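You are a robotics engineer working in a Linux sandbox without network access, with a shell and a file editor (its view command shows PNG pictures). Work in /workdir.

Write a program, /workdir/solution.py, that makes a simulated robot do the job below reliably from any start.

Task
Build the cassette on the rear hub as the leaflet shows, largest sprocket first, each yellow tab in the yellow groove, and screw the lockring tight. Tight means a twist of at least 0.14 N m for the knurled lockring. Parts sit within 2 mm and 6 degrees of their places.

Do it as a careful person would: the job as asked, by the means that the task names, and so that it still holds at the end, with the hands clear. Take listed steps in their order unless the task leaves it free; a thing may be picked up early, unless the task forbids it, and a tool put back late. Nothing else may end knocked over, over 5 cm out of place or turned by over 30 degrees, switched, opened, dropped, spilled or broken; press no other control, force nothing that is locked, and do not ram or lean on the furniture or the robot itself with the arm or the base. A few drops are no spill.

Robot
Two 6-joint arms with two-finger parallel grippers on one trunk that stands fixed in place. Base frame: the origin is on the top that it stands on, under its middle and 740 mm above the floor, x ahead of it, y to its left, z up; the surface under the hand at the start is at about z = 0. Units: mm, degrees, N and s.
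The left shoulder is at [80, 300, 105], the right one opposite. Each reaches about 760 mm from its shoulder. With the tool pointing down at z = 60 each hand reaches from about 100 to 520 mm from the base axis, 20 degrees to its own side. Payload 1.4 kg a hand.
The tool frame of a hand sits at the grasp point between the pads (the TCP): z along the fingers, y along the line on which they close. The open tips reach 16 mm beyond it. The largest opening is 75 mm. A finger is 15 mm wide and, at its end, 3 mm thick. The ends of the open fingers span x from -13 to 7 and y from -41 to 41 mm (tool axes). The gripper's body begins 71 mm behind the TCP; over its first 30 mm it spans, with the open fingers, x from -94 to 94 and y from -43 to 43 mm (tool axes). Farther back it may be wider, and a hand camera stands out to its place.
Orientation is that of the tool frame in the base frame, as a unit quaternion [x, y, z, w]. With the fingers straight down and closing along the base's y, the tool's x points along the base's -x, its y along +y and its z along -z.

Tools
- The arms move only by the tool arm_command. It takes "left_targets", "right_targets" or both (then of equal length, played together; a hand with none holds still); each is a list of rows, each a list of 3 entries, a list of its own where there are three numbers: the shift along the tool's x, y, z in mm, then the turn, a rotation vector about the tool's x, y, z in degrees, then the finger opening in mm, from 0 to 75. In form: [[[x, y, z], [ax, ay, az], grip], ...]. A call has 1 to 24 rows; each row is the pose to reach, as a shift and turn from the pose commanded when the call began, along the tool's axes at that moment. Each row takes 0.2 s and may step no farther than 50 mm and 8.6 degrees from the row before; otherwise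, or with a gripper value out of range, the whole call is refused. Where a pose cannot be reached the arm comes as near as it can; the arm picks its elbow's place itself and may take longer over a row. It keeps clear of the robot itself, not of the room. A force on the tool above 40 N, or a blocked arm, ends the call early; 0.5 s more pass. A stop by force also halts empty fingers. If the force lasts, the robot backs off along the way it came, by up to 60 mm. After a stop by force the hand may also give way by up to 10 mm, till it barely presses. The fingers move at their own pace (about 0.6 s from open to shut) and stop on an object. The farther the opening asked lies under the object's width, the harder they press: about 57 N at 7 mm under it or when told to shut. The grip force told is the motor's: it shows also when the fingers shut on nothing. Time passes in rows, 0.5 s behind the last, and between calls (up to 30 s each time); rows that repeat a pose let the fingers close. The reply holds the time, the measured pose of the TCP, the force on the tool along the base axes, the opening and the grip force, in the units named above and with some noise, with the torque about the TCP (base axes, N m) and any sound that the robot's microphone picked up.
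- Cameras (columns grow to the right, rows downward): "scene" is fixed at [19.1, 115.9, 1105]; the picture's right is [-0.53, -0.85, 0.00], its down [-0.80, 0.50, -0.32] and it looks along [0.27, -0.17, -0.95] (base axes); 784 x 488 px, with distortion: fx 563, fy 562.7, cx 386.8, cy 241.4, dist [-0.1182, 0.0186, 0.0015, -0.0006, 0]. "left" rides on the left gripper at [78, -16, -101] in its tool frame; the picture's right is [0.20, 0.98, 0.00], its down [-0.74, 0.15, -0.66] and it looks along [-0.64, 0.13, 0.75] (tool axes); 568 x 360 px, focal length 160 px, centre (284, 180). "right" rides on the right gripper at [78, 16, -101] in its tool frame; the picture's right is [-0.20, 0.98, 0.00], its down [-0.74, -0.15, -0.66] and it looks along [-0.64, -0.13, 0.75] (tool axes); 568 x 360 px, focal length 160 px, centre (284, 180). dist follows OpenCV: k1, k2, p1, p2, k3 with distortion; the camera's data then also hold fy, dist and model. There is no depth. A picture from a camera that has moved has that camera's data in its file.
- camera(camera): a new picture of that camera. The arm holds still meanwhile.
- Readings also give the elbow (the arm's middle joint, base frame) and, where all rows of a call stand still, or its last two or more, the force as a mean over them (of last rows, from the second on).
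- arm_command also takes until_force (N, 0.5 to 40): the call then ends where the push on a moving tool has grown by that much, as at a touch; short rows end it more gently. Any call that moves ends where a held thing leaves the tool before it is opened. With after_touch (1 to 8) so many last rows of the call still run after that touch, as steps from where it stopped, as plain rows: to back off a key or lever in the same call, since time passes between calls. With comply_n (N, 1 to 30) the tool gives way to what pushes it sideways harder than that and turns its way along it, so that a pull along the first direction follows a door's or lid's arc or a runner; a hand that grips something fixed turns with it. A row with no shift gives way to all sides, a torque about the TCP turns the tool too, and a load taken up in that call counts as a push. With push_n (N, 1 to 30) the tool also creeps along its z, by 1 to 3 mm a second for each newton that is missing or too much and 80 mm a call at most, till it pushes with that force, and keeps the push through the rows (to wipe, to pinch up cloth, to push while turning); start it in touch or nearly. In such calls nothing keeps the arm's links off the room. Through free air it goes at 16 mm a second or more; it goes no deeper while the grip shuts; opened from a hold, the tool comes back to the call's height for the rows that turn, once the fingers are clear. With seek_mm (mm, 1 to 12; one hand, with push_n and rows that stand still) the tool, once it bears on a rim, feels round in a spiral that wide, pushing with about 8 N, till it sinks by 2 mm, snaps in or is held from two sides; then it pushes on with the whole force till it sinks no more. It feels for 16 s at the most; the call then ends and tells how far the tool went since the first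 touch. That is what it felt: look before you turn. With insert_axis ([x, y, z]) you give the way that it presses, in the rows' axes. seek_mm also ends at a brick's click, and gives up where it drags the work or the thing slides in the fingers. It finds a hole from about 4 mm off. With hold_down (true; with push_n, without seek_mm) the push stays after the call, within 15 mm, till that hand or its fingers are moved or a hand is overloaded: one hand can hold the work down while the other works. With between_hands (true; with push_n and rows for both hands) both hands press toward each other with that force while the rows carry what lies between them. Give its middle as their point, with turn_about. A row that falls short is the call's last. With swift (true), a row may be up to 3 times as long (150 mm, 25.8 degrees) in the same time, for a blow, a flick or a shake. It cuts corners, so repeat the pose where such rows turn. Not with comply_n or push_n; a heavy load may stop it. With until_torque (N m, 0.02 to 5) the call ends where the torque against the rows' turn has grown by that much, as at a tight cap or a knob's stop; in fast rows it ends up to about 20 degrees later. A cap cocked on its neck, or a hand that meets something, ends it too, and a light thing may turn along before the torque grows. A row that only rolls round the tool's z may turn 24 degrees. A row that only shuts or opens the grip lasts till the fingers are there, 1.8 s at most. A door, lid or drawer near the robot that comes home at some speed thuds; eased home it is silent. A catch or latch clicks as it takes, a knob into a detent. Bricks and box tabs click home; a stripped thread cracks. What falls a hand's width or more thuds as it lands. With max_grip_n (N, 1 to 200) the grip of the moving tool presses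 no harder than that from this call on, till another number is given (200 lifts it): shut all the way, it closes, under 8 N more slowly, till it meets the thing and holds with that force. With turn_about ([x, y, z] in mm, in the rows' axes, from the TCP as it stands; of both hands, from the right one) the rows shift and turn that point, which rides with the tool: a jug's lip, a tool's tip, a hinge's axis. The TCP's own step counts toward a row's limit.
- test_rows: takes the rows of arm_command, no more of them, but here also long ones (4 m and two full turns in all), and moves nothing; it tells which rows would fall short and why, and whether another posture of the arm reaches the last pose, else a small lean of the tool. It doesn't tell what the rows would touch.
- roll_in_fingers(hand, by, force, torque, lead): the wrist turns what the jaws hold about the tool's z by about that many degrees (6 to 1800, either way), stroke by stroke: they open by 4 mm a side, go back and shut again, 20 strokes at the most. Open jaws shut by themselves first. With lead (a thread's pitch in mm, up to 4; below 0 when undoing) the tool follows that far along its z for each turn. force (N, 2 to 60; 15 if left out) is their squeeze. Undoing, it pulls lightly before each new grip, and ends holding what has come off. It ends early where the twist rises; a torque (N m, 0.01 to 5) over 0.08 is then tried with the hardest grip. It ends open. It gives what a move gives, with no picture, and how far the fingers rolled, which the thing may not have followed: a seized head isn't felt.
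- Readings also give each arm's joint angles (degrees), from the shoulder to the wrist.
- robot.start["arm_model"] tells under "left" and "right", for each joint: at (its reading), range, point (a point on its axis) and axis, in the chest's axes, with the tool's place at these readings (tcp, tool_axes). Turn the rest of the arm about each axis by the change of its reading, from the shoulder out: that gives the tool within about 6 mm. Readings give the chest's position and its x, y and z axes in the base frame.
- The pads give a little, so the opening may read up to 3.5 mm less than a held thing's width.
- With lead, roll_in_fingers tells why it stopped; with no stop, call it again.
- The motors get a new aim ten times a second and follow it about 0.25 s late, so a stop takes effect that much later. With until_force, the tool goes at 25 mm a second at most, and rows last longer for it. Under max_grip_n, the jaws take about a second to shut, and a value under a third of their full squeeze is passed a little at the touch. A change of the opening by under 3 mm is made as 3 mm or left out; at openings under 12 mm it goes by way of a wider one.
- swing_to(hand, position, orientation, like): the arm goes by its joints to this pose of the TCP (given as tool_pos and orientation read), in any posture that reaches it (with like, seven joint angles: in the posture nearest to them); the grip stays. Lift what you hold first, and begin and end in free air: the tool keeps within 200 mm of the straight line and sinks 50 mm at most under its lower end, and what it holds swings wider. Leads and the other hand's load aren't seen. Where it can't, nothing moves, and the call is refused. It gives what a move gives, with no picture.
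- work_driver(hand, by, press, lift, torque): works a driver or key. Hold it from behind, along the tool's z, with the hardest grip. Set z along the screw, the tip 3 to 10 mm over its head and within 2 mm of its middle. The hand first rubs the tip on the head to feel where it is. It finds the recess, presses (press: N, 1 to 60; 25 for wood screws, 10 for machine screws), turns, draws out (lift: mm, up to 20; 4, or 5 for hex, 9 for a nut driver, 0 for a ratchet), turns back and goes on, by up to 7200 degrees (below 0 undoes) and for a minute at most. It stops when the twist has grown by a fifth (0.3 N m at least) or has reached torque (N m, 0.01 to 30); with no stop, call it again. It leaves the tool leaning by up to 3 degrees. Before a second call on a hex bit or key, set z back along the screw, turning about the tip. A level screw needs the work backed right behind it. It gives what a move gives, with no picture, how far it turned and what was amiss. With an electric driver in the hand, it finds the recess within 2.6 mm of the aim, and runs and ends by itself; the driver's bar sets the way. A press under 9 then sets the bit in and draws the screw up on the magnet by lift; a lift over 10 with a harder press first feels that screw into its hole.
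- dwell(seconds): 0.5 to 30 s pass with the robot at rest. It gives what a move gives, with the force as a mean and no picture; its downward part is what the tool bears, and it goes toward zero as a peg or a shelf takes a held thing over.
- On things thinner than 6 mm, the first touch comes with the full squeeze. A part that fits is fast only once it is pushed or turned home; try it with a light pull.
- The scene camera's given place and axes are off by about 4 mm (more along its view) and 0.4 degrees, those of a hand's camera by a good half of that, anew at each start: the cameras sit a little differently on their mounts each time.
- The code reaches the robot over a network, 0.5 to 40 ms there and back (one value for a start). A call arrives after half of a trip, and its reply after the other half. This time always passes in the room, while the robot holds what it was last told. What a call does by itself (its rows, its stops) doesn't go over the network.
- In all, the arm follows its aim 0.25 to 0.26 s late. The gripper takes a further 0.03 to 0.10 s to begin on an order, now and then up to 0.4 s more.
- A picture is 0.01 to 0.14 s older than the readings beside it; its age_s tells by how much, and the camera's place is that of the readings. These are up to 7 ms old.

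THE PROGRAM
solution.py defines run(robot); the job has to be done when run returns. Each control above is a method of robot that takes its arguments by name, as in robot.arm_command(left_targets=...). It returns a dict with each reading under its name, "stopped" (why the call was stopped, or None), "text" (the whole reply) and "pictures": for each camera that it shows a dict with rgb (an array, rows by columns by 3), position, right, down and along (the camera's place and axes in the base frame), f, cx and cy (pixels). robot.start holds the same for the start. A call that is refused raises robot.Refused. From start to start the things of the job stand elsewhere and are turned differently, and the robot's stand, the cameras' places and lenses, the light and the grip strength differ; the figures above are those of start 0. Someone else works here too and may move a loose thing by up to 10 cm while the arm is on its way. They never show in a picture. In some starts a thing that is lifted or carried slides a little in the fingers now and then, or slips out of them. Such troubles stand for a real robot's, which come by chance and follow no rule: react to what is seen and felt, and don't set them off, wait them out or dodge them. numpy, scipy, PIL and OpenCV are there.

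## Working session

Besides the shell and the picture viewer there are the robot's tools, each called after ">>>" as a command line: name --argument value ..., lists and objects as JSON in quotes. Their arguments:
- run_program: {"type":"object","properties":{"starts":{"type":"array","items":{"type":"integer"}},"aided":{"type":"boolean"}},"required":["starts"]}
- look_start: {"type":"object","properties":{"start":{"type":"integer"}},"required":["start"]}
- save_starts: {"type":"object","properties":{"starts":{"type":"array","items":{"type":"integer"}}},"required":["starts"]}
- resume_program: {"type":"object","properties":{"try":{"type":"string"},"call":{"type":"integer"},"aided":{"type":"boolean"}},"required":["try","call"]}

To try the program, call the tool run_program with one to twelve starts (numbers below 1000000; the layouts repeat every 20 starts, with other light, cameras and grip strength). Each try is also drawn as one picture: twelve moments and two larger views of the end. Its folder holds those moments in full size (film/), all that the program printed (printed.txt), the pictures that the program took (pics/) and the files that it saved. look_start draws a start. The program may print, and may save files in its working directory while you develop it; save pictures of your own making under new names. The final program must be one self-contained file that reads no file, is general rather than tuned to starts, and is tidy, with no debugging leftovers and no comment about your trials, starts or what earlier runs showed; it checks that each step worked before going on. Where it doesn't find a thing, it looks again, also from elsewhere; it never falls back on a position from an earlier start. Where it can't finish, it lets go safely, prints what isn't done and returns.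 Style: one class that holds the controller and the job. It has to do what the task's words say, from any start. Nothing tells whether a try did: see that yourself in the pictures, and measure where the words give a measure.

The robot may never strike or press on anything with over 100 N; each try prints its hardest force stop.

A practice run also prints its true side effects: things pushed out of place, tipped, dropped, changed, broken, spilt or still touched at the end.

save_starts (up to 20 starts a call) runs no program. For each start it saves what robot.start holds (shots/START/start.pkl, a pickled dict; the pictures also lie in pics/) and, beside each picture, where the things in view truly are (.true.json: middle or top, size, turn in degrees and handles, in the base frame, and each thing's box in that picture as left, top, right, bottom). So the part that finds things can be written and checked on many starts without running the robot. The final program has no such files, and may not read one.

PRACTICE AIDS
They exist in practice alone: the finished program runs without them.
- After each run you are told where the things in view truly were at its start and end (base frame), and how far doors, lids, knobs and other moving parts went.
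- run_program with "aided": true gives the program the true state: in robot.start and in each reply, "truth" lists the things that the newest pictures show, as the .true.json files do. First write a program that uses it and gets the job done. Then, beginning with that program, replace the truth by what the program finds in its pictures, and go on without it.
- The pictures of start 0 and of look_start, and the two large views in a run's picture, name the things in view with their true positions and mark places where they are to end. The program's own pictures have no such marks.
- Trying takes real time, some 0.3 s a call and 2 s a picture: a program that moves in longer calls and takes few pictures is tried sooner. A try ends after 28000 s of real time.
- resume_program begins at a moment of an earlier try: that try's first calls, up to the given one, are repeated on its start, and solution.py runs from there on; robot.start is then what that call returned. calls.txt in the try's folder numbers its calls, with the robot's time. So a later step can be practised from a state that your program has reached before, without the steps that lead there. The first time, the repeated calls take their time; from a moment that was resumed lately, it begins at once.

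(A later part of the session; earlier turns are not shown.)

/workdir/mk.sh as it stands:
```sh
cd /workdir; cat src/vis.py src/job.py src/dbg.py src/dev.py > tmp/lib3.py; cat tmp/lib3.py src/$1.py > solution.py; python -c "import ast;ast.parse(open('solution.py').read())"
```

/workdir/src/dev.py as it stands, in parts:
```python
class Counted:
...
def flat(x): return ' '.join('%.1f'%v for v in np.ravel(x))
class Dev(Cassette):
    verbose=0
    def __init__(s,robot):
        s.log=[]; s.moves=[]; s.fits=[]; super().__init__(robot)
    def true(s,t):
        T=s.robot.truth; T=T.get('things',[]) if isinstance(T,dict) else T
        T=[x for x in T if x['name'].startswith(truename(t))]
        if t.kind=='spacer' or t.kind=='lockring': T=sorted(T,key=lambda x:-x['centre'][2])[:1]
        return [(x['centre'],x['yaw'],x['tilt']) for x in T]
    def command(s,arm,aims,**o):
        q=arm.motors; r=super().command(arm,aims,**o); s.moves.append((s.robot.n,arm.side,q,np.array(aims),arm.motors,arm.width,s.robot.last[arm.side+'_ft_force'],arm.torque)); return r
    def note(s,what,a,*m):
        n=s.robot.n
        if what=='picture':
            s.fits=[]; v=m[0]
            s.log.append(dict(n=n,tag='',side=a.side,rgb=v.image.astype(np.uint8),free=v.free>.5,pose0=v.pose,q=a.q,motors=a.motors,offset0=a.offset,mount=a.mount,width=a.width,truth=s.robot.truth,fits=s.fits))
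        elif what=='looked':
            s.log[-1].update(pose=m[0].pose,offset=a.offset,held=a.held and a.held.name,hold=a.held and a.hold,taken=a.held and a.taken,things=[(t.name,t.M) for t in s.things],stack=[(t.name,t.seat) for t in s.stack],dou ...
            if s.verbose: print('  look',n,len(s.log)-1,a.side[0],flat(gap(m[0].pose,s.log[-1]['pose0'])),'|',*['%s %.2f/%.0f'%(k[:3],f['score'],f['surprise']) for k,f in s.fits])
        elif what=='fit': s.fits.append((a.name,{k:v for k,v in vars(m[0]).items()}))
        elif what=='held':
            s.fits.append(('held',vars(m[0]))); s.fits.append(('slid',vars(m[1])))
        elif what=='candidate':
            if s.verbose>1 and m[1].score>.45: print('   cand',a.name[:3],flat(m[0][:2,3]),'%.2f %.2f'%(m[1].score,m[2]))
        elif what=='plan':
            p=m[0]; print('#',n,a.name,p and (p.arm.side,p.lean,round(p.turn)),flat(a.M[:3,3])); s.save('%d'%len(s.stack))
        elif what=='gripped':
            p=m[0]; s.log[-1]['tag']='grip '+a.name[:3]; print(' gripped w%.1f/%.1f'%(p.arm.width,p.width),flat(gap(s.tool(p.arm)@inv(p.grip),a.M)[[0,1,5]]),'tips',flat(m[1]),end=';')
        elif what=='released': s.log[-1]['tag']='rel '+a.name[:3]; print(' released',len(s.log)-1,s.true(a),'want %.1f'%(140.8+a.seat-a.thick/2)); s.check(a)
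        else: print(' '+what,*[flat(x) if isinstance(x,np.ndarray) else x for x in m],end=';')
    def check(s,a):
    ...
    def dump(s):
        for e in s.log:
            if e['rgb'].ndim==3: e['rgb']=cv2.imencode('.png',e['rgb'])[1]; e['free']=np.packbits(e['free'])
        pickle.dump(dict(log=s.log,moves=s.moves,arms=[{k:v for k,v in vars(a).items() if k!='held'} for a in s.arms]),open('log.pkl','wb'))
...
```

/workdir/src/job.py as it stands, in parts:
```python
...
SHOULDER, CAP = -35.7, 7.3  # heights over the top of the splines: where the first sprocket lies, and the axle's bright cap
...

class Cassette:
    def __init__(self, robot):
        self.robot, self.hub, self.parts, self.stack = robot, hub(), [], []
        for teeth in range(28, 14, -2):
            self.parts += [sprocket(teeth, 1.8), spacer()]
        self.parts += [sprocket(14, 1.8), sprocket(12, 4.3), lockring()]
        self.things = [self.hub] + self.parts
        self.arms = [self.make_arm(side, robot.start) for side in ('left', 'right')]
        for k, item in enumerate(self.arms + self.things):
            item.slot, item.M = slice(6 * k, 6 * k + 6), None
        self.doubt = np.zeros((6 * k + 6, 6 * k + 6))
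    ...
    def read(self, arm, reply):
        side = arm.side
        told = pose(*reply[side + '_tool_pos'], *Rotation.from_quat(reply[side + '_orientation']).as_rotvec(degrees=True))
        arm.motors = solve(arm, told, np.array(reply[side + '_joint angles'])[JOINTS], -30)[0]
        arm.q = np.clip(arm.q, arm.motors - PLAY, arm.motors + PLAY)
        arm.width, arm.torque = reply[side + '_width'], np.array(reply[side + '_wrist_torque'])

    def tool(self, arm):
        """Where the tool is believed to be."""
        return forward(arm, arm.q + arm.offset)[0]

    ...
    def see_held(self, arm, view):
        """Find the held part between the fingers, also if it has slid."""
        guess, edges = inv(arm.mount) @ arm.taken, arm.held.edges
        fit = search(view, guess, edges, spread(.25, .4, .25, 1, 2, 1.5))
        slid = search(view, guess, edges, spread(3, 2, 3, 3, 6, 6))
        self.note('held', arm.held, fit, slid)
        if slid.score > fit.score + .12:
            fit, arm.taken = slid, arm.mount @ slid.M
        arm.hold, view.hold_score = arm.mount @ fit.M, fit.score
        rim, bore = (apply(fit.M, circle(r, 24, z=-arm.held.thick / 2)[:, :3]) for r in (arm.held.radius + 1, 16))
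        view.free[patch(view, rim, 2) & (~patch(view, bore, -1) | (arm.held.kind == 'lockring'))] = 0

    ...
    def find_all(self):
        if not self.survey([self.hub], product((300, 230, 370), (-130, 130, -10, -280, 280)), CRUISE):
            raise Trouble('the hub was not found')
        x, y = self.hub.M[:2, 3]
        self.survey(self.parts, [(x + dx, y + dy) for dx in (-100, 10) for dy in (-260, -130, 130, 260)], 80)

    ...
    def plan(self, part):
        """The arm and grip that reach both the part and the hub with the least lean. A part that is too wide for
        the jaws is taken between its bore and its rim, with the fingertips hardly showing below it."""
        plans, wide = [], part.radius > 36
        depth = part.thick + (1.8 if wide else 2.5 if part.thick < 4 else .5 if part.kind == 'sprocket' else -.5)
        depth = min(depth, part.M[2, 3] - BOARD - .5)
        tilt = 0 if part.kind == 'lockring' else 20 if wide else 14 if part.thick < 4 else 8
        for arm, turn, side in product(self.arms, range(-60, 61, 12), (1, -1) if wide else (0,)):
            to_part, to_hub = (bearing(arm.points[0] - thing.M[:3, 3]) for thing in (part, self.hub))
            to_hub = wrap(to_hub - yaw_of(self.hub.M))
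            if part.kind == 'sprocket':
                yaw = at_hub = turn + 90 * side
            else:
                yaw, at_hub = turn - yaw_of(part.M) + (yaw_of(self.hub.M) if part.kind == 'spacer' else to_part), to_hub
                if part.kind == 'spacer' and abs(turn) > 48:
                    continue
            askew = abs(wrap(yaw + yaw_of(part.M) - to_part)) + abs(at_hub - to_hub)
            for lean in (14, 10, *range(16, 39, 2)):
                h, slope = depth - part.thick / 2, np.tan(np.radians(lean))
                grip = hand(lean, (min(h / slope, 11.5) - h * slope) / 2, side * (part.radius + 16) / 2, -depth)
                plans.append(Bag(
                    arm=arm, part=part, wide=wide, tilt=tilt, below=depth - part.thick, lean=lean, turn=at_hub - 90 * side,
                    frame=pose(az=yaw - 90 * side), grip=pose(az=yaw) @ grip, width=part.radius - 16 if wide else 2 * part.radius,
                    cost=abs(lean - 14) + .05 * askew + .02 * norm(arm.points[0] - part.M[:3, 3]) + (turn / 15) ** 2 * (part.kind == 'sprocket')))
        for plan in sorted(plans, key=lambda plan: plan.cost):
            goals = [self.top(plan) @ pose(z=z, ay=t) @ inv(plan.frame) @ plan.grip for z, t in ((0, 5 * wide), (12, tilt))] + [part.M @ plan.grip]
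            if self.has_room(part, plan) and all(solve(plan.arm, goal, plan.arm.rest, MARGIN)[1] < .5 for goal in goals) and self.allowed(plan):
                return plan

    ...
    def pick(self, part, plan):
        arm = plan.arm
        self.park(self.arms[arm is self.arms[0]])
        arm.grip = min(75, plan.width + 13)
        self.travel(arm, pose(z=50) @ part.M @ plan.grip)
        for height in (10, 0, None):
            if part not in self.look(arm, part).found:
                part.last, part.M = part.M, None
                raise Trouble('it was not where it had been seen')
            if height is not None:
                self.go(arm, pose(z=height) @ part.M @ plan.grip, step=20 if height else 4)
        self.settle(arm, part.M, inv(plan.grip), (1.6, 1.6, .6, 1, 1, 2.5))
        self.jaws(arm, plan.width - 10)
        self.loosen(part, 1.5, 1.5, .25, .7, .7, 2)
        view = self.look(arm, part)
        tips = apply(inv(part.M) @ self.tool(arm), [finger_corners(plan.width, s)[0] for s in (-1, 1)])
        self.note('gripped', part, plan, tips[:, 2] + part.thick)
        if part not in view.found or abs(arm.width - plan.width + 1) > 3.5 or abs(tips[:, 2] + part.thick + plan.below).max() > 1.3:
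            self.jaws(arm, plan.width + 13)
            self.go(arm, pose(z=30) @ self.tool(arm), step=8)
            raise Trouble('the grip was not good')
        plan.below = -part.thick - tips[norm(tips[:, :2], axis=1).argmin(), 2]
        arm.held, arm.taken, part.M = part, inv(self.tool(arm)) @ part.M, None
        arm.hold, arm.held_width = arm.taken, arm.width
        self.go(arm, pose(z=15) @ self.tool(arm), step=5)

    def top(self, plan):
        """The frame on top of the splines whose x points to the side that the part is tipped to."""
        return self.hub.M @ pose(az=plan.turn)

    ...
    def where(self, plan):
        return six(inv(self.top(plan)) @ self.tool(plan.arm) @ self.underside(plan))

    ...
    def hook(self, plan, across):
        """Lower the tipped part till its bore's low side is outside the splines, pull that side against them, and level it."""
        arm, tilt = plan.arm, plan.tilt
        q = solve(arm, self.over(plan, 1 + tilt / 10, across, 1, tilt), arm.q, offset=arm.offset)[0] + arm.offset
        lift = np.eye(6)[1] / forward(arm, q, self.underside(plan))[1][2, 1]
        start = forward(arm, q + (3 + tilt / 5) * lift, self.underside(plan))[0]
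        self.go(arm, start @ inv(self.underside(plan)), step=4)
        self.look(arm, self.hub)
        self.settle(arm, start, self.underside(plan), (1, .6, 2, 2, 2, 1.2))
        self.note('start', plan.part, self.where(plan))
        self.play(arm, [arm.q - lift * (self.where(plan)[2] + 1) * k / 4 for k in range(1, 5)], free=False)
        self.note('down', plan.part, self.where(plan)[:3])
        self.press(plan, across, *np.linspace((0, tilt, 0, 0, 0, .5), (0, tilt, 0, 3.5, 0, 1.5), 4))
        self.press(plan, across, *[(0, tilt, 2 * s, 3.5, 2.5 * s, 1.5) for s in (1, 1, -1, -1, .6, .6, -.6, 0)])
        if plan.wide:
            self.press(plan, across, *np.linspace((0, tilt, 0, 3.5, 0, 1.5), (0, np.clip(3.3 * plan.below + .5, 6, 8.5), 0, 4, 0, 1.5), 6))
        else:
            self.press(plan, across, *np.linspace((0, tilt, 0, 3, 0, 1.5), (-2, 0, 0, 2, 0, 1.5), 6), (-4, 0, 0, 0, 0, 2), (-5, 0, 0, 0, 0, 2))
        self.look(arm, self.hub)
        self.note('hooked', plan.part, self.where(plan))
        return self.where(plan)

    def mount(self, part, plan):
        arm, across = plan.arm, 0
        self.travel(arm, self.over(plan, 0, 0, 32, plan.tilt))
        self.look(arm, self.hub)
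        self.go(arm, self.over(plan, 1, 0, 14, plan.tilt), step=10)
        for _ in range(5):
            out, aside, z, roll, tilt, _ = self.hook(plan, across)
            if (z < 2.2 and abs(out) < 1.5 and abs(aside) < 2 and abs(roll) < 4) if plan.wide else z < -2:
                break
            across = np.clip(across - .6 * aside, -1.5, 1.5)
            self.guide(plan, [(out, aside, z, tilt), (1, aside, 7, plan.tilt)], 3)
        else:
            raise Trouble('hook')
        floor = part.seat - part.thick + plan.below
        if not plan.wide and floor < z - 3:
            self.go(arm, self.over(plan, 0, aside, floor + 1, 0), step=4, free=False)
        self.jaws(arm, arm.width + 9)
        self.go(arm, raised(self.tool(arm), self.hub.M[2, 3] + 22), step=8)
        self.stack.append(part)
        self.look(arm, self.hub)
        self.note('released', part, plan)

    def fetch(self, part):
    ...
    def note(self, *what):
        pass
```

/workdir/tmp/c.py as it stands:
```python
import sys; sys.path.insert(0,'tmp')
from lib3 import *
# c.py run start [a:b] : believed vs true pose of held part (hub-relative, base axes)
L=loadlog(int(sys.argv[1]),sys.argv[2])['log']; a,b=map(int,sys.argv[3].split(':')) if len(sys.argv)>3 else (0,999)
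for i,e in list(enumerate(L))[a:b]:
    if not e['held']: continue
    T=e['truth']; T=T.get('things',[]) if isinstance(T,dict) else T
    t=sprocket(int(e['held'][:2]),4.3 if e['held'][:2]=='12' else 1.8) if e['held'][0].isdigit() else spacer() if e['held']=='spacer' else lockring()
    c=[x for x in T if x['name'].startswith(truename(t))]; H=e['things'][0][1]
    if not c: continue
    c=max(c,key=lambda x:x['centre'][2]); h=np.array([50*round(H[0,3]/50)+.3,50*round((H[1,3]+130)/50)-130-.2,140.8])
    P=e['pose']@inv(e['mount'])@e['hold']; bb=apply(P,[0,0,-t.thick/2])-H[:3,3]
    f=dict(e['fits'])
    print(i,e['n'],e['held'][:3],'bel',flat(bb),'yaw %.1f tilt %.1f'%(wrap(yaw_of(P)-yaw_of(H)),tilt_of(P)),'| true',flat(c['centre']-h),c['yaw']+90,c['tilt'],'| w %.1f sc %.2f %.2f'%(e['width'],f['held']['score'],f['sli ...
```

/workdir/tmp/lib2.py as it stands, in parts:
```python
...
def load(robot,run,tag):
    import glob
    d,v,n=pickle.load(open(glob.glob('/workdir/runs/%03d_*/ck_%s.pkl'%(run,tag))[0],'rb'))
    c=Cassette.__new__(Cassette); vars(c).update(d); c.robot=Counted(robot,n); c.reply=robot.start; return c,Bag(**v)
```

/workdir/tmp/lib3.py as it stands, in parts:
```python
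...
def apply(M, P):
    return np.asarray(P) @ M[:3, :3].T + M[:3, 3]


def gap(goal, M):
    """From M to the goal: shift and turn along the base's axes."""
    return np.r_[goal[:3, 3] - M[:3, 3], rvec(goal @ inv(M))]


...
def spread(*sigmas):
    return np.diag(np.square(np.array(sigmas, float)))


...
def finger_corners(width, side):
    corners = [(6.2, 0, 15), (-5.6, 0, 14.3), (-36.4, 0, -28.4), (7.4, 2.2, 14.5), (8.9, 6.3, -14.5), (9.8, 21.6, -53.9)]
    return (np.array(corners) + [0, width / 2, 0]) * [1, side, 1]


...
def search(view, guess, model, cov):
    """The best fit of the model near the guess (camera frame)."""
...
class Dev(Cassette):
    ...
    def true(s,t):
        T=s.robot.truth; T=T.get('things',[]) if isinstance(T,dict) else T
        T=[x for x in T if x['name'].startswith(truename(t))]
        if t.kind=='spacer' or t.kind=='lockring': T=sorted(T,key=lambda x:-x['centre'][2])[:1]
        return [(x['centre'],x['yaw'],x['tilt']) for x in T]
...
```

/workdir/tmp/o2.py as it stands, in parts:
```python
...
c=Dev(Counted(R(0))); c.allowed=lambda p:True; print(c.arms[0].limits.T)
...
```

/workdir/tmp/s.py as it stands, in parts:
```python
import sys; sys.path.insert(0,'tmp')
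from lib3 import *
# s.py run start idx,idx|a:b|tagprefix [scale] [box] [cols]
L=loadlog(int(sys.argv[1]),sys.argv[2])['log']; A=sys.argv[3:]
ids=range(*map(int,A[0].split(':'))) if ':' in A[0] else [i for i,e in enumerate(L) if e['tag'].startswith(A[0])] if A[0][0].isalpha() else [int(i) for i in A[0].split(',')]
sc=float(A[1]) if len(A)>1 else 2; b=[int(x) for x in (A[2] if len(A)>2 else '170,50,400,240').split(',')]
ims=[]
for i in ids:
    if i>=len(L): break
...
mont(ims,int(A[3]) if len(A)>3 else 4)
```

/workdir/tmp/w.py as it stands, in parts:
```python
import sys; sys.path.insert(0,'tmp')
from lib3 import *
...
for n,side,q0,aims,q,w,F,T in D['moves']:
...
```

```bash
cd /workdir; python tmp/c.py 39 2 | cut -c1-150 | awk 'NR%3==0 || NR<4'; python tmp/s.py 39 2 6,7,16,19,22,49 4 210,70,370,190 3
```

```text
4 339 20- bel -2.2 2.1 34.5 yaw -0.6 tilt 20.0 | true -2.3 1.2 34.2 0.0 21 | w 25.6 sc 0.79 0.79 slid -0.0 0.2 -0.2 -0.0 -0.1 -0.0
5 342 20- bel -3.8 -1.0 3.3 yaw 0.2 tilt 20.4 | true -3.3 -1.8 3.2 1.0 21 | w 25.6 sc 0.78 0.78 slid 0.0 0.0 -0.0 -0.0 -0.0 -0.0
6 349 20- bel -2.5 -0.3 1.2 yaw -0.3 tilt 19.1 | true -2.3 -0.8 1.2 0.0 20 | w 25.6 sc 0.80 0.80 slid -0.0 0.0 -0.0 -0.0 -0.0 0.0
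9 362 20- bel -2.2 -0.3 0.8 yaw -0.8 tilt 19.1 | true -2.3 0.2 1.2 -1.0 19 | w 25.6 sc 0.81 0.82 slid 0.0 -0.1 0.2 0.4 0.1 -0.0
12 376 20- bel -2.2 -0.7 0.5 yaw -1.3 tilt 19.4 | true -1.3 0.2 1.2 -1.0 20 | w 25.6 sc 0.82 0.84 slid 0.0 -0.4 0.5 0.7 -0.0 -0.0
15 387 20- bel -0.1 -1.0 -1.0 yaw 0.3 tilt 18.0 | true -0.3 0.2 1.2 0.0 18 | w 25.6 sc 0.78 0.81 slid 0.1 -0.9 1.3 1.4 -0.1 -0.1
18 398 20- bel -0.0 -1.1 -1.4 yaw 0.4 tilt 19.3 | true -0.3 0.2 1.2 1.0 19 | w 25.6 sc 0.73 0.79 slid 0.1 -1.3 1.9 1.5 -0.0 -0.1
21 413 20- bel -1.5 -1.1 -0.1 yaw -0.4 tilt 19.1 | true -1.3 0.2 2.2 0.0 19 | w 25.6 sc 0.74 0.80 slid 0.1 -1.1 1.7 1.4 0.2 -0.1
24 424 20- bel -1.5 -1.5 -0.3 yaw 0.2 tilt 19.6 | true -1.3 0.2 2.2 0.0 20 | w 25.6 sc 0.73 0.80 slid 0.1 -1.2 1.7 1.5 0.0 -0.1
27 436 20- bel -1.3 -1.5 -0.5 yaw -0.1 tilt 19.8 | true -1.3 0.2 2.2 0.0 20 | w 25.6 sc 0.73 0.81 slid 0.1 -1.2 1.6 1.6 -0.0 -0.0
30 451 20- bel -1.3 -1.6 -0.5 yaw 0.0 tilt 19.5 | true -1.3 0.2 2.2 0.0 20 | w 25.6 sc 0.72 0.81 slid 0.1 -1.1 1.6 1.6 0.1 -0.1
33 462 20- bel -1.2 -1.5 -0.6 yaw 0.3 tilt 19.9 | true -1.3 0.2 2.2 0.0 20 | w 25.6 sc 0.70 0.81 slid 0.2 -1.3 1.8 2.3 -0.1 -0.2
36 482 20- bel -1.5 -1.6 -0.4 yaw -0.3 tilt 19.4 | true -1.3 0.2 2.2 0.0 19 | w 25.6 sc 0.73 0.80 slid 0.2 -1.4 1.8 1.6 -0.1 -0.1
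39 496 20- bel -1.4 -1.6 -0.4 yaw -0.1 tilt 19.9 | true -0.3 0.2 2.2 0.0 20 | w 25.6 sc 0.70 0.79 slid 0.2 -1.3 1.7 1.9 0.0 0.1
42 509 20- bel -1.4 -1.5 -0.6 yaw 0.2 tilt 19.5 | true -0.3 0.2 2.2 0.0 20 | w 25.6 sc 0.72 0.80 slid 0.2 -1.4 1.9 1.7 0.1 -0.1
45 520 20- bel -1.3 -1.5 -0.6 yaw 0.2 tilt 19.3 | true -0.3 0.2 2.2 0.0 19 | w 25.6 sc 0.73 0.82 slid 0.2 -1.3 1.8 1.7 0.1 -0.1
48 534 20- bel -1.2 -1.3 -0.6 yaw 0.5 tilt 19.3 | true -0.3 0.2 2.2 0.0 19 | w 25.6 sc 0.70 0.79 slid 0.2 -1.3 1.8 1.9 0.2 -0.2
```

View /workdir/tmp/a.png

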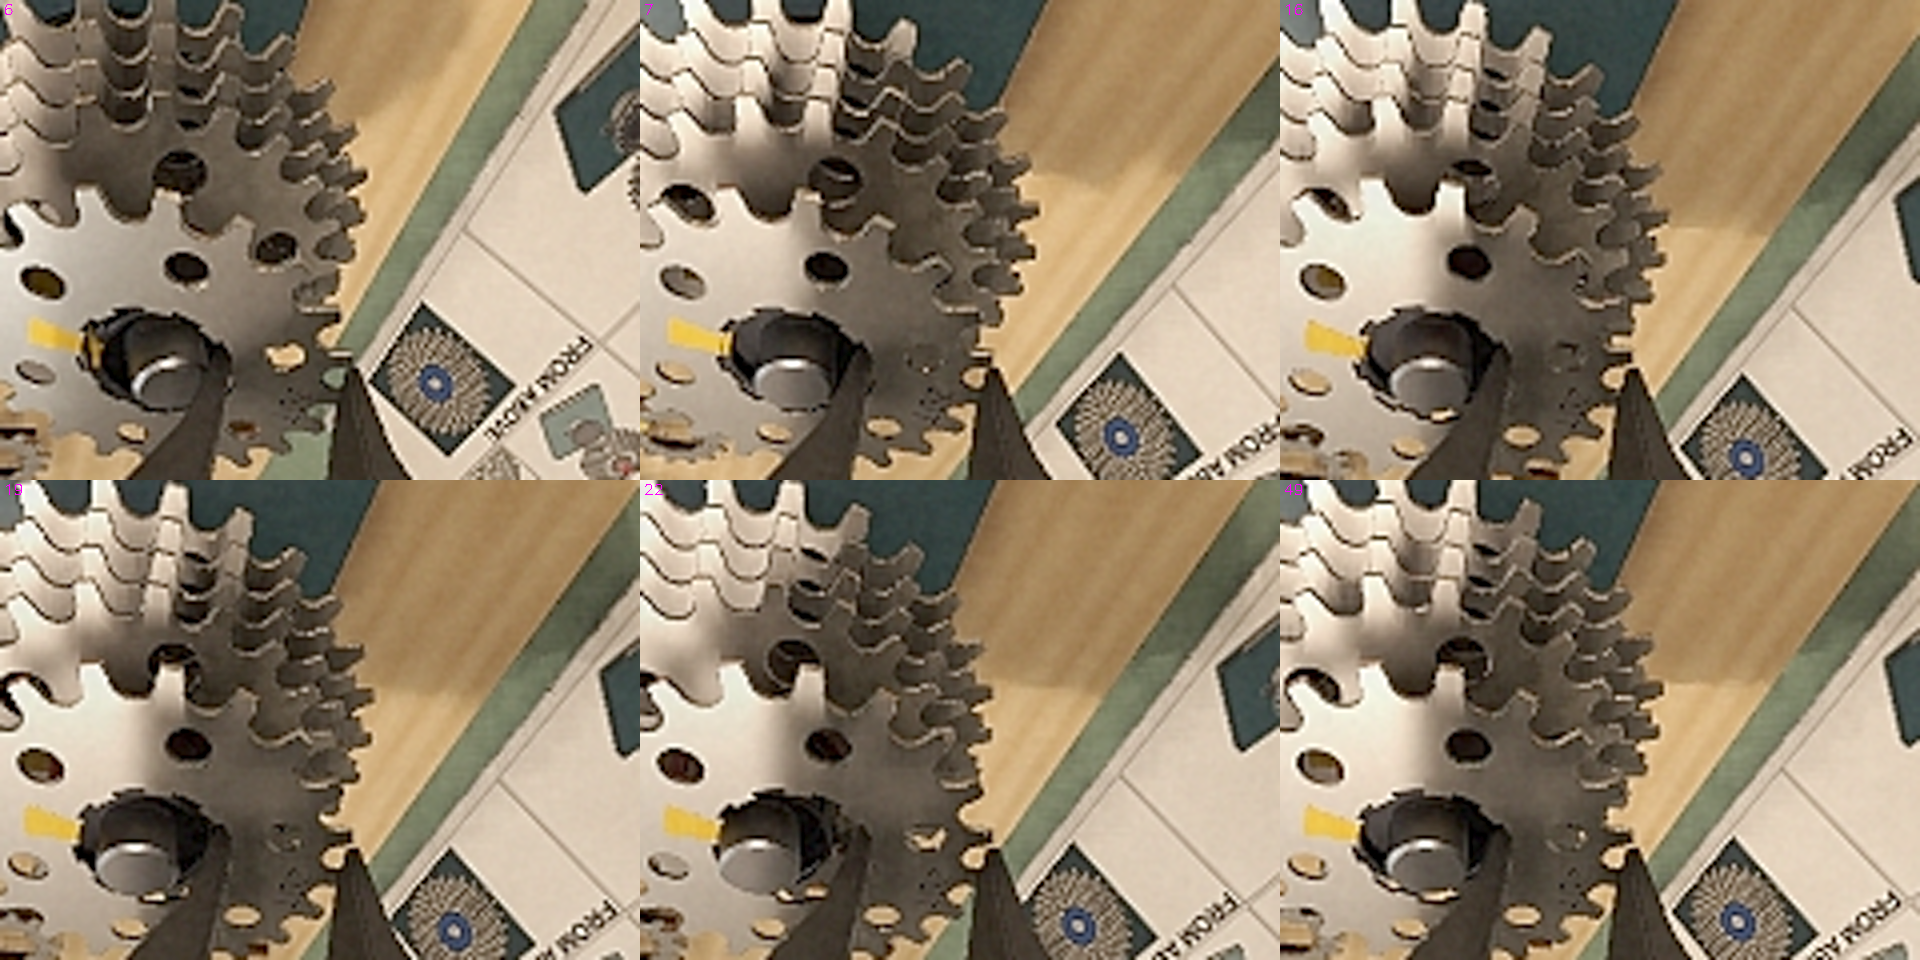

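```bash
cd /workdir; cat tmp/o2.py; timeout 550 python tmp/o2.py; python - <<'E'
import json,glob,collections
C=collections.defaultdict(list)
for k in range(20):
    for f in glob.glob('/workdir/shots/%d/**/*.true.json'%k,recursive=True):
        T=json.load(open(f)); T=T.get('things',T) if isinstance(T,dict) else T
        h=[t for t in T if t['name'].startswith('twenty four')]
        if h: c=h[0].get('centre'); C[(c[0]-435,c[1]-40)].append(k); break
print(dict(C))
E
```

```text
import sys; sys.path.insert(0,'tmp')
from lib3 import *
class R:
    Refused=Exception
    def __init__(s,k): s.start=pickle.load(open('shots/%d/start.pkl'%k,'rb'))
B={28:(425,185,-82),26:(428,-448,-104),24:(435,40,-85),22:(438,-310,-73),20:(285,200,-99),18:(295,-465,-78),16:(310,85,-96),14:(320,-358,-106),12:(320,-8,-80)}
c=Dev(Counted(R(0))); c.allowed=lambda p:True; print(c.arms[0].limits.T)
for sx,sy in ((0,0),(0,50),(0,100),(0,150),(-50,-50),(-50,100)):
    c.hub.M=pose(350+sx,-130+sy,140.8,az=180); k=0
    for t in c.parts:
        if t.kind=='sprocket': x,y,a=B[int(t.name[:2])]; t.M=pose(x+sx,y+sy,t.rest,az=a-90)
        elif t.kind=='spacer': t.M=pose(226+sx,94-75*k+sy,t.rest); k+=1
        else: t.M=pose(328+sx,-266+sy,t.rest)
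    print(sx,sy,*['%s:%s'%(t.name[:2],p and '%s%d,%d'%(p.arm.side[0],p.lean,p.turn)) for t in c.parts if t.kind!='spacer' for p in [c.plan(t)]])
[[-148.  -88.   30.  -88.    2. -118.]
 [ 173.  118.  175.   88.  178.  118.]]
0 0 28:l32,24 26:r14,-12 24:l32,24 22:r14,-12 20:r24,-24 18:r14,24 16:r14,12 14:r14,0 12:r14,12 lo:r14,30
0 50 28:l24,24 26:r14,-12 24:l24,24 22:r14,-12 20:l24,24 18:r14,-24 16:r16,12 14:r14,12 12:r14,12 lo:r14,37
0 100 28:l16,24 26:r14,-12 24:l16,24 22:r14,-12 20:l16,12 18:r14,-12 16:l16,-12 14:r14,12 12:l16,-12 lo:r14,42
0 150 28:l14,12 26:r14,-24 24:l14,12 22:r14,-24 20:l14,12 18:r14,-12 16:l14,-12 14:r14,24 12:l14,-12 lo:r16,47
-50 -50 28:r24,-36 26:r14,-12 24:r14,-12 22:r14,12 20:r14,-12 18:r14,12 16:r14,12 14:r14,0 12:r14,12 lo:r14,26
-50 100 28:l14,12 26:r14,-12 24:l14,12 22:r14,-12 20:l14,12 18:r14,-12 16:l14,-12 14:r14,12 12:l14,-12 lo:r14,48
{(0.0, 0.0): [0, 3, 8, 19], (0.0, 100.0): [1, 9, 11, 17], (0.0, 150.0): [2], (-50.0, 100.0): [4, 18], (0.0, 50.0): [5, 6, 7, 10, 12, 14, 15, 16], (-50.0, -50.0): [13]}
```

```bash
cd /workdir
python tmp/s.py 38 2 rel 2.2 190,40,390,210 4
```

```text
(no output)
```

View /workdir/tmp/a.png

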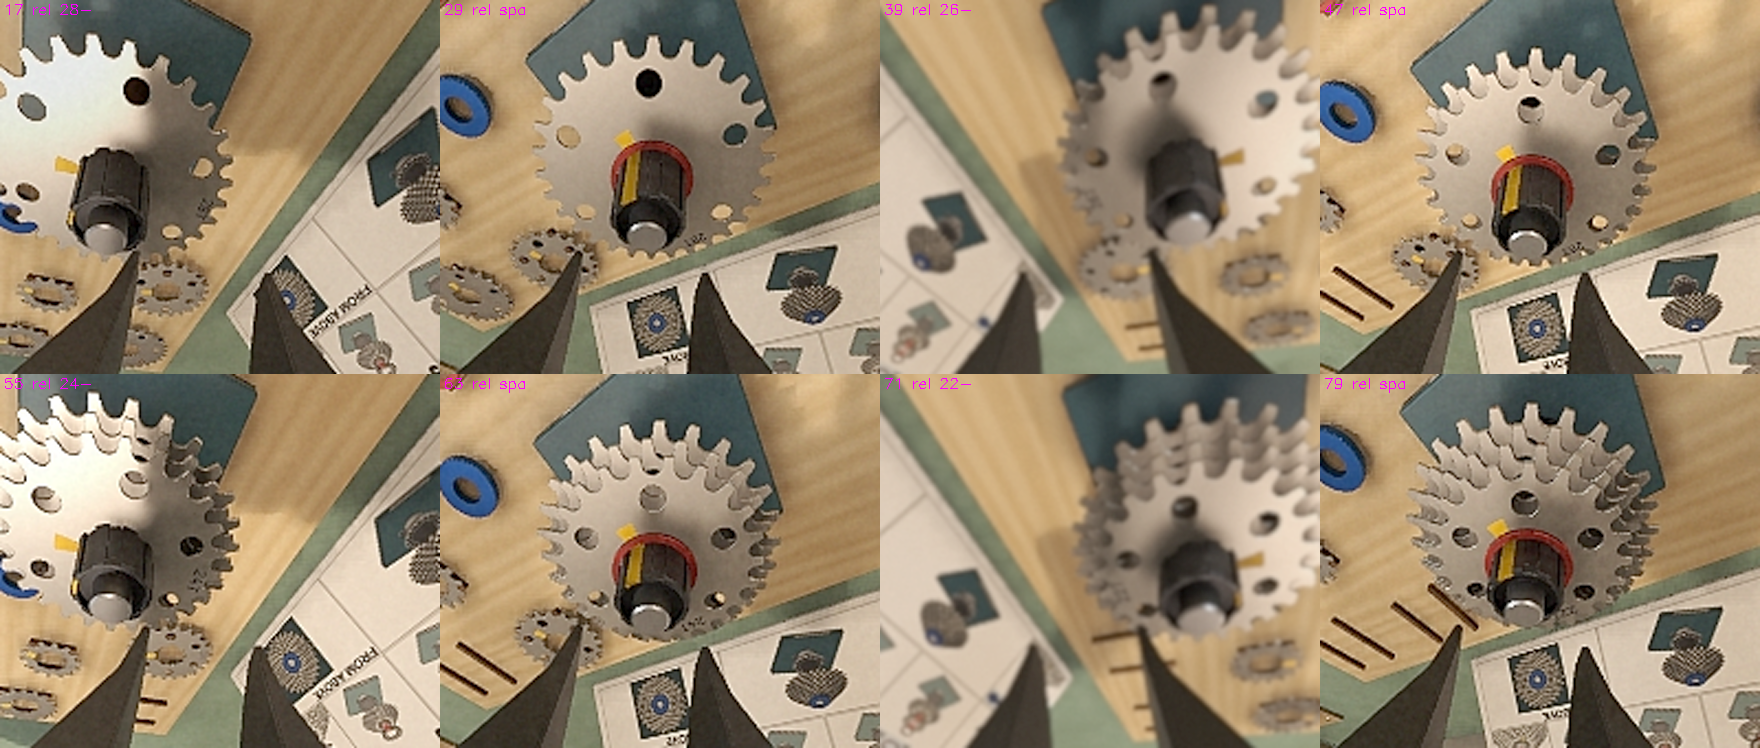

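```bash
cd /workdir; python - <<'E'
s=open('src/job.py').read()
a=s.index("        guess, edges = inv(arm.mount) @ arm.taken, arm.held.edges"); b=s.index("        rim, bore = (apply(fit.M")
s=s[:a]+'''        guess, edges, axes = inv(arm.mount) @ arm.hold, arm.held.edges, np.kron(np.eye(2), arm.hold[:3, :3])
        fit, slid = (search(view, guess, edges, axes.T @ cov @ axes) for cov in (spread(.7, .3, .7, 1, 2, 1), spread(4, 1, 4, 3, 8, 5)))
        self.note('held', arm.held, fit, slid)
        fit = slid if slid.score > fit.score + .06 else fit
        arm.hold, view.hold_score = arm.mount @ fit.M, fit.score
'''+s[b:]
s=s.replace('''        plan.below = -part.thick - tips[norm(tips[:, :2], axis=1).argmin(), 2]
        arm.held, arm.taken, part.M = part, inv(self.tool(arm)) @ part.M, None
        arm.hold, arm.held_width = arm.taken, arm.width
''','''        arm.held, arm.hold, arm.held_width, part.M = part, inv(self.tool(arm)) @ part.M, arm.width, None
''')
s=s.replace("abs(tips[:, 2] + part.thick + plan.below).max() > 1.3:","abs(self.below(plan, inv(self.tool(arm)) @ part.M) - plan.below) > 1:")
s=s.replace('''        tips = apply(inv(part.M) @ self.tool(arm), [finger_corners(plan.width, s)[0] for s in (-1, 1)])
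        self.note('gripped', part, plan, tips[:, 2] + part.thick)
''','''        self.note('gripped', part, plan, self.below(plan, inv(self.tool(arm)) @ part.M))
''')
s=s.replace("depth = part.thick + (1.8 if wide","depth = part.thick + (2 if wide")
s=s.replace('''    def top(self, plan):''','''    def below(self, plan, hold):
        """How far the fingertip that is nearer to the part's middle stands out under it."""
        tips = apply(inv(hold), [finger_corners(plan.width, side)[0] for side in (-1, 1)])
        return -plan.part.thick - (tips[norm(tips[:, :2], axis=1).argmin(), 2] if plan.wide else tips[:, 2].mean())

    def top(self, plan):''')
s=s.replace("(0, tilt, 0, 3.5, 0, 1.5), 4))","(0, tilt, 0, 3.5, 0, 2.5), 4))")
s=s.replace("(0, tilt, 2 * s, 3.5, 2.5 * s, 1.5) for s","(0, tilt, 1.5 * s, 3.5, 2.5 * s, 2.5) for s")
s=s.replace("np.linspace((0, tilt, 0, 3.5, 0, 1.5), (0, np.clip(3.3 * plan.below + .5, 6, 8.5), 0, 4, 0, 1.5), 6))","np.linspace((0, tilt, 0, 3.5, 0, 2.5), (-.5, self.END, 0, 3.5, 0, 2.5), 6))")
s=s.replace("self.note('hooked', plan.part, self.where(plan))","self.note('hooked', plan.part, self.where(plan), 'p%.1f' % self.below(plan, arm.hold))")
s=s.replace("floor = part.seat - part.thick + plan.below","floor = part.seat - part.thick + self.below(plan, arm.hold)")
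s=s.replace("class Cassette:\n","class Cassette:\n    END = 9\n")
open('src/job.py','w').write(s)
d=open('src/dev.py').read()
d=d.replace("taken=a.held and a.taken,","")
d=d.replace("""print(' gripped w%.1f/%.1f'%(p.arm.width,p.width),flat(gap(s.tool(p.arm)@inv(p.grip),a.M)[[0,1,5]]),'tips',flat(m[1]),end=';')""","""print(' grip w%.1f p%.1f'%(p.arm.width-p.width,m[1]),end=';')""")
d=d.replace("        else: print(' '+what,","        elif what in s.mute: pass\n        else: print(' '+what,").replace("    verbose=0\n","    verbose=0; mute=('start','down','test')\n")
open('src/dev.py','w').write(d)
E
cat > src/y8.py <<'E'
class T(Dev):
    END=10.5
def run(robot):
    c=T(Counted(robot))
    try:
        c.find_all()
        for part in c.parts[0:12:2]:
            part.seat=(c.stack[-1].seat if c.stack else SHOULDER)+part.thick
            for _ in range(5):
                try: c.mount(part,c.fetch(part)); break
                except Trouble as t:
                    print(t)
                    if str(t) in ('hook','lost','not seated'): raise
    except Trouble as e: print('TROUBLE',e)
    finally: c.dump()
E
sh mk.sh y8
```

```text
(no output)
```

>>> run_program --starts '[5,3,1]' --aided true

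```text
start 5: the program ran to its end; ended at 155 s after 110 calls; force stops 0; side effects: cog is still touched; picture: runs/040_start5/film.png
truly, at the start (base frame, mm): twenty eight tooth sprocket middle [425.0, 235.0, 17.0], turned -82.0 degrees; cassette spacer middle [226.0, 144.0, 17.0], turned -90.0 degrees; twenty six tooth sprocket middle [428.0, -398.0, 17.0], turned -104.0 degrees; cassette spacer middle [226.0, 69.0, 17.0], turned -90.0 degrees; twenty four tooth sprocket middle [435.0, 90.0, 17.0], turned -85.0 degrees; cassette spacer middle [226.0, -6.0, 17.0], turned -90.0 degrees; twenty two tooth sprocket middle [438.0, -260.0, 17.0], turned -73.0 degrees; cassette spacer middle [226.0, -81.0, 17.0], turned -90.0 degrees; twenty tooth sprocket middle [285.0, 250.0, 17.0], turned -99.0 degrees; cassette spacer middle [226.0, -156.0, 17.0], turned -90.0 degrees; eighteen tooth sprocket middle [295.0, -415.0, 17.0], turned -78.0 degrees; cassette spacer middle [226.0, -231.0, 17.0], turned -90.0 degrees; sixteen tooth sprocket middle [310.0, 135.0, 17.0], turned -96.0 degrees; cassette spacer middle [226.0, -306.0, 17.0], turned -90.0 degrees; fourteen tooth sprocket middle [320.0, -308.0, 17.0], turned -106.0 degrees; twelve tooth sprocket middle [320.0, 42.0, 18.0], turned -80.0 degrees
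truly, at the end (base frame, mm): twenty eight tooth sprocket middle [350.0, -80.0, 147.0], turned -88.0 degrees; twenty six tooth sprocket middle [428.0, -398.0, 17.0], turned -104.0 degrees; cassette spacer middle [226.0, 69.0, 17.0], turned -90.0 degrees; twenty four tooth sprocket middle [435.0, 90.0, 17.0], turned -85.0 degrees; cassette spacer middle [226.0, -6.0, 17.0], turned -90.0 degrees; twenty two tooth sprocket middle [438.0, -260.0, 17.0], turned -73.0 degrees; cassette spacer middle [226.0, -81.0, 17.0], turned -90.0 degrees; twenty tooth sprocket middle [285.0, 250.0, 17.0], turned -99.0 degrees; cassette spacer middle [226.0, -156.0, 17.0], turned -90.0 degrees; eighteen tooth sprocket middle [295.0, -415.0, 17.0], turned -78.0 degrees; cassette spacer middle [226.0, -231.0, 17.0], turned -90.0 degrees; sixteen tooth sprocket middle [310.0, 135.0, 17.0], turned -96.0 degrees; cassette spacer middle [226.0, -306.0, 17.0], turned -90.0 degrees; fourteen tooth sprocket middle [320.0, -308.0, 17.0], turned -106.0 degrees; knurled lockring middle [331.0, -186.0, 15.0], turned -20.0 degrees; rear hub middle [351.0, -80.0, 79.0], turned -90.0 degrees
# 32 28-tooth sprocket ('left', 24, 24) 419.0 235.1 17.9
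 grip w-1.2 p1.7; hooked 1.6 0.6 -1.2 0.4 10.1 -0.7 p1.1; hooked 1.7 0.5 -1.2 0.5 9.5 -0.9 p1.0; hooked 2.1 0.5 -1.1 0.3 9.7 -0.9 p1.0; hooked 1.9 0.2 -1.0 0.5 9.7 -0.9 p0.9; hooked 1.8 0.4 -1.1 0.6 9.7 -1.0 p1.0;hook
TROUBLE hook

start 3: the program ran to its end; ended at 161 s after 114 calls; force stops 0; side effects: cog is still touched; picture: runs/040_start3/film.png
truly, at the start (base frame, mm): twenty eight tooth sprocket middle [425.0, 185.0, 17.0], turned -82.0 degrees; cassette spacer middle [226.0, 94.0, 17.0], turned -90.0 degrees; twenty six tooth sprocket middle [428.0, -448.0, 17.0], turned -104.0 degrees; cassette spacer middle [226.0, 19.0, 17.0], turned -90.0 degrees; twenty four tooth sprocket middle [435.0, 40.0, 17.0], turned -85.0 degrees; cassette spacer middle [226.0, -56.0, 17.0], turned -90.0 degrees; twenty two tooth sprocket middle [438.0, -310.0, 17.0], turned -73.0 degrees; cassette spacer middle [226.0, -131.0, 17.0], turned -90.0 degrees; twenty tooth sprocket middle [285.0, 200.0, 17.0], turned -99.0 degrees; cassette spacer middle [226.0, -206.0, 17.0], turned -90.0 degrees; eighteen tooth sprocket middle [295.0, -465.0, 17.0], turned -78.0 degrees; cassette spacer middle [226.0, -281.0, 17.0], turned -90.0 degrees; sixteen tooth sprocket middle [310.0, 85.0, 17.0], turned -96.0 degrees; cassette spacer middle [226.0, -356.0, 17.0], turned -90.0 degrees; fourteen tooth sprocket middle [320.0, -358.0, 17.0], turned -106.0 degrees; twelve tooth sprocket middle [320.0, -8.0, 18.0], turned -80.0 degrees
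truly, at the end (base frame, mm): twenty eight tooth sprocket middle [349.0, -126.0, 157.0], turned -91.0 degrees; cassette spacer middle [226.0, 94.0, 17.0], turned -90.0 degrees; twenty six tooth sprocket middle [428.0, -448.0, 17.0], turned -104.0 degrees; cassette spacer middle [226.0, 19.0, 17.0], turned -90.0 degrees; twenty four tooth sprocket middle [435.0, 40.0, 17.0], turned -85.0 degrees; cassette spacer middle [226.0, -56.0, 17.0], turned -90.0 degrees; twenty two tooth sprocket middle [438.0, -310.0, 17.0], turned -73.0 degrees; cassette spacer middle [226.0, -131.0, 17.0], turned -90.0 degrees; twenty tooth sprocket middle [285.0, 200.0, 17.0], turned -99.0 degrees; cassette spacer middle [226.0, -206.0, 17.0], turned -90.0 degrees; eighteen tooth sprocket middle [295.0, -465.0, 17.0], turned -78.0 degrees; cassette spacer middle [226.0, -281.0, 17.0], turned -90.0 degrees; sixteen tooth sprocket middle [310.0, 85.0, 17.0], turned -96.0 degrees; cassette spacer middle [226.0, -356.0, 17.0], turned -90.0 degrees; fourteen tooth sprocket middle [320.0, -358.0, 17.0], turned -106.0 degrees; knurled lockring middle [341.0, -249.0, 15.0], turned 125.0 degrees
# 32 28-tooth sprocket ('left', 34, 24) 426.3 174.6 17.8
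 grip w-1.2 p2.0; hooked 1.9 -0.7 0.4 0.9 10.2 -1.0 p2.3; hooked 0.3 1.9 3.6 -20.0 11.4 1.2 p5.4; hooked 1.8 -0.2 0.2 14.1 11.0 -6.5 p2.6; hooked -0.4 0.9 2.6 -2.0 10.1 0.0 p3.9; hooked -2.5 1.3 -9.0 -13.5 13.8 -0.9 p-6.2;hook
TROUBLE hook

start 1: the program ran to its end; ended at 170 s after 117 calls; force stops 0; side effects: cog is still touched; picture: runs/040_start1/film.png
truly, at the start (base frame, mm): twenty eight tooth sprocket middle [425.0, 285.0, 17.0], turned -82.0 degrees; cassette spacer middle [226.0, 194.0, 17.0], turned -90.0 degrees; twenty six tooth sprocket middle [428.0, -348.0, 17.0], turned -104.0 degrees; cassette spacer middle [226.0, 119.0, 17.0], turned -90.0 degrees; twenty four tooth sprocket middle [435.0, 140.0, 17.0], turned -85.0 degrees; cassette spacer middle [226.0, 44.0, 17.0], turned -90.0 degrees; twenty two tooth sprocket middle [438.0, -210.0, 17.0], turned -73.0 degrees; cassette spacer middle [226.0, -31.0, 17.0], turned -90.0 degrees; twenty tooth sprocket middle [285.0, 300.0, 17.0], turned -99.0 degrees; cassette spacer middle [226.0, -106.0, 17.0], turned -90.0 degrees; eighteen tooth sprocket middle [295.0, -365.0, 17.0], turned -78.0 degrees; cassette spacer middle [226.0, -181.0, 17.0], turned -90.0 degrees; sixteen tooth sprocket middle [310.0, 185.0, 17.0], turned -96.0 degrees; cassette spacer middle [226.0, -256.0, 17.0], turned -90.0 degrees; fourteen tooth sprocket middle [320.0, -258.0, 17.0], turned -106.0 degrees; twelve tooth sprocket middle [320.0, 92.0, 18.0], turned -80.0 degrees
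truly, at the end (base frame, mm): twenty eight tooth sprocket middle [348.0, -31.0, 143.0], turned -89.0 degrees; twenty six tooth sprocket middle [428.0, -348.0, 17.0], turned -104.0 degrees; cassette spacer middle [226.0, 119.0, 17.0], turned -90.0 degrees; twenty four tooth sprocket middle [435.0, 140.0, 17.0], turned -85.0 degrees; cassette spacer middle [226.0, 44.0, 17.0], turned -90.0 degrees; twenty two tooth sprocket middle [438.0, -210.0, 17.0], turned -73.0 degrees; cassette spacer middle [226.0, -31.0, 17.0], turned -90.0 degrees; twenty tooth sprocket middle [285.0, 300.0, 17.0], turned -99.0 degrees; cassette spacer middle [226.0, -106.0, 17.0], turned -90.0 degrees; eighteen tooth sprocket middle [295.0, -365.0, 17.0], turned -78.0 degrees; cassette spacer middle [226.0, -181.0, 17.0], turned -90.0 degrees; sixteen tooth sprocket middle [310.0, 185.0, 17.0], turned -96.0 degrees; cassette spacer middle [226.0, -256.0, 17.0], turned -90.0 degrees; fourteen tooth sprocket middle [320.0, -258.0, 17.0], turned -106.0 degrees; knurled lockring middle [282.0, -178.0, 15.0], turned 91.0 degrees; rear hub middle [351.0, -30.0, 79.0], turned -90.0 degrees
# 37 28-tooth sprocket ('left', 16, 24) 425.1 287.3 17.8
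 grip w-1.2 p1.6; hooked 1.7 -0.4 -0.4 0.9 9.9 -0.4 p0.9; hooked 1.7 -0.4 -0.5 0.6 9.5 -0.3 p0.8; hooked 1.7 0.1 -0.7 -0.2 9.5 -0.2 p0.8; hooked 1.7 -0.1 -0.6 -0.0 9.5 -0.2 p0.9; hooked 1.7 -1.6 0.6 -0.1 10.1 0.2 p0.8;hook
TROUBLE hook
```

```bash
cd /workdir; python tmp/c.py 40 1 | cut -c1-150; python tmp/c.py 40 3 | cut -c1-150;  python tmp/c.py 40 5 | cut -c1-150 | head -5; python tmp/s.py 40 1 16,18,20 4.5 190,60,370,210 3
```

```text
14 49 28- bel -4.7 -0.5 30.5 yaw -1.3 tilt 19.3 | true -6.3 -1.8 30.2 0.0 20 | w 42.0 sc 0.80 0.80 slid 0.0 0.0 -0.0 0.0 0.0 -0.0
15 52 28- bel -2.0 -0.2 6.4 yaw 0.8 tilt 20.4 | true -2.3 -0.8 6.2 2.0 21 | w 42.0 sc 0.80 0.80 slid -0.0 -0.0 0.0 -0.0 -0.0 0.0
16 59 28- bel -1.8 -0.3 0.4 yaw -0.4 tilt 9.9 | true -2.3 -0.8 1.2 0.0 10 | w 42.0 sc 0.81 0.81 slid 0.0 0.0 -0.0 0.0 -0.0 -0.0
17 62 28- bel -1.1 1.1 6.7 yaw 0.7 tilt 20.3 | true -1.3 0.2 6.2 2.0 21 | w 42.0 sc 0.81 0.81 slid 0.0 -0.0 0.0 0.0 -0.0 -0.0
18 74 28- bel -1.8 -0.4 0.3 yaw -0.3 tilt 9.4 | true -2.3 -0.8 1.2 0.0 10 | w 42.0 sc 0.81 0.81 slid 0.0 0.0 -0.0 0.0 0.0 -0.0
19 77 28- bel -1.9 0.5 7.2 yaw 0.9 tilt 20.1 | true -2.3 0.2 7.2 2.0 20 | w 42.0 sc 0.82 0.81 slid 0.0 -0.1 0.1 -0.0 0.0 0.0
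20 92 28- bel -1.6 -0.8 0.2 yaw -0.2 tilt 9.4 | true -2.3 -0.8 1.2 0.0 10 | w 42.0 sc 0.81 0.81 slid -0.0 0.0 -0.0 -0.0 -0.0 -0.0
21 95 28- bel -1.8 0.9 7.1 yaw 0.3 tilt 20.5 | true -1.3 1.2 7.2 2.0 21 | w 42.0 sc 0.82 0.82 slid -0.0 -0.1 0.1 -0.0 -0.0 0.0
22 105 28- bel -1.7 -0.7 0.3 yaw -0.2 tilt 9.4 | true -2.3 -0.8 1.2 1.0 10 | w 42.0 sc 0.81 0.81 slid 0.0 0.0 -0.1 0.0 0.0 -0.0
23 108 28- bel -2.2 0.9 6.9 yaw 0.6 tilt 19.9 | true -1.3 0.2 6.2 2.0 20 | w 42.0 sc 0.81 0.81 slid 0.0 -0.1 0.2 0.0 0.0 0.0
24 116 28- bel -2.4 0.6 1.4 yaw 0.2 tilt 10.0 | true -2.3 -0.8 1.2 1.0 10 | w 42.0 sc 0.82 0.82 slid 0.0 0.0 -0.0 0.0 0.0 -0.0
13 44 28- bel -7.2 2.8 29.1 yaw -1.5 tilt 19.5 | true -7.3 2.2 28.2 0.0 20 | w 42.0 sc 0.46 0.46 slid 0.2 0.1 -0.0 -0.0 -0.1 -0.2
14 47 28- bel -1.4 -0.4 3.0 yaw 0.5 tilt 20.0 | true -1.3 -0.8 3.2 2.0 20 | w 42.0 sc 0.50 0.49 slid 0.1 0.0 0.1 0.2 0.0 -0.1
15 61 28- bel -2.2 -0.1 1.3 yaw -1.0 tilt 10.1 | true -2.3 -0.8 1.2 -1.0 10 | w 42.0 sc 0.50 0.50 slid 0.1 0.0 0.0 0.1 -0.1 -0.1
16 64 28- bel -1.3 0.2 3.7 yaw 0.2 tilt 19.6 | true -1.3 0.2 3.2 2.0 20 | w 42.0 sc 0.52 0.52 slid 0.0 -0.1 0.0 0.0 -0.0 -0.0
17 79 28- bel 0.4 -2.2 4.5 yaw 1.2 tilt 23.0 | true 0.7 -0.8 2.2 -3.0 12 | w 41.6 sc 0.33 0.42 slid 0.2 0.1 2.3 -12.6 -3.2 0.3
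18 82 28- bel -1.7 2.9 8.3 yaw 0.6 tilt 17.9 | true -1.3 4.2 7.2 -6.0 22 | w 41.6 sc 0.33 0.36 slid -0.3 0.4 0.1 0.9 1.7 -0.2
19 91 28- bel -1.9 -0.3 1.1 yaw -6.5 tilt 17.7 | true -2.3 1.2 1.2 -7.0 18 | w 41.6 sc 0.25 0.44 slid -0.2 -0.1 -1.4 10.8 5.6 -3.8
20 94 28- bel -1.1 -0.0 3.8 yaw 0.7 tilt 20.1 | true -1.3 0.2 3.2 2.0 20 | w 41.6 sc 0.40 0.42 slid 0.3 -1.1 0.5 -0.1 0.3 -0.0
21 102 28- bel 0.6 -0.8 3.4 yaw 0.0 tilt 10.2 | true 0.7 0.2 3.2 0.0 10 | w 41.6 sc 0.40 0.39 slid 0.4 -1.8 0.2 0.0 -1.6 0.1
22 105 28- bel -1.9 5.0 9.2 yaw 0.4 tilt 20.1 | true -1.3 5.2 8.2 2.0 20 | w 41.6 sc 0.34 0.31 slid -2.2 2.7 -9.4 15.0 9.3 -1.1
23 113 28- bel 2.7 -0.5 -8.1 yaw -0.9 tilt 19.2 | true 0.7 0.2 3.2 0.0 11 | w 41.6 sc 0.29 0.42 slid 0.4 -0.7 -12.2 -16.0 -4.6 -2.8
13 45 28- bel -13.9 -3.2 27.0 yaw -0.8 tilt 19.5 | true -14.3 -3.8 27.2 0.0 20 | w 42.0 sc 0.65 0.65 slid 0.0 0.2 -0.1 0.0 -0.0 -0.0
14 48 28- bel -0.4 -0.3 6.3 yaw 0.3 tilt 20.2 | true -0.3 0.2 7.2 1.0 20 | w 42.0 sc 0.69 0.69 slid 0.0 0.1 -0.1 0.0 -0.0 -0.0
15 58 28- bel -1.4 -1.2 -0.3 yaw -0.7 tilt 9.9 | true -2.3 -0.8 1.2 0.0 10 | w 42.0 sc 0.67 0.67 slid -0.0 -0.0 0.0 -0.0 0.0 0.0
16 61 28- bel -0.4 1.2 7.8 yaw 0.4 tilt 20.5 | true -1.3 1.2 8.2 2.0 21 | w 42.0 sc 0.69 0.69 slid 0.0 -0.0 0.0 0.0 0.0 0.0
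17 71 28- bel -1.5 -1.2 -0.3 yaw -0.9 tilt 9.4 | true -2.3 -0.8 1.2 -1.0 10 | w 42.0 sc 0.67 0.67 slid 0.0 0.0 0.0 0.0 0.0 -0.0
```

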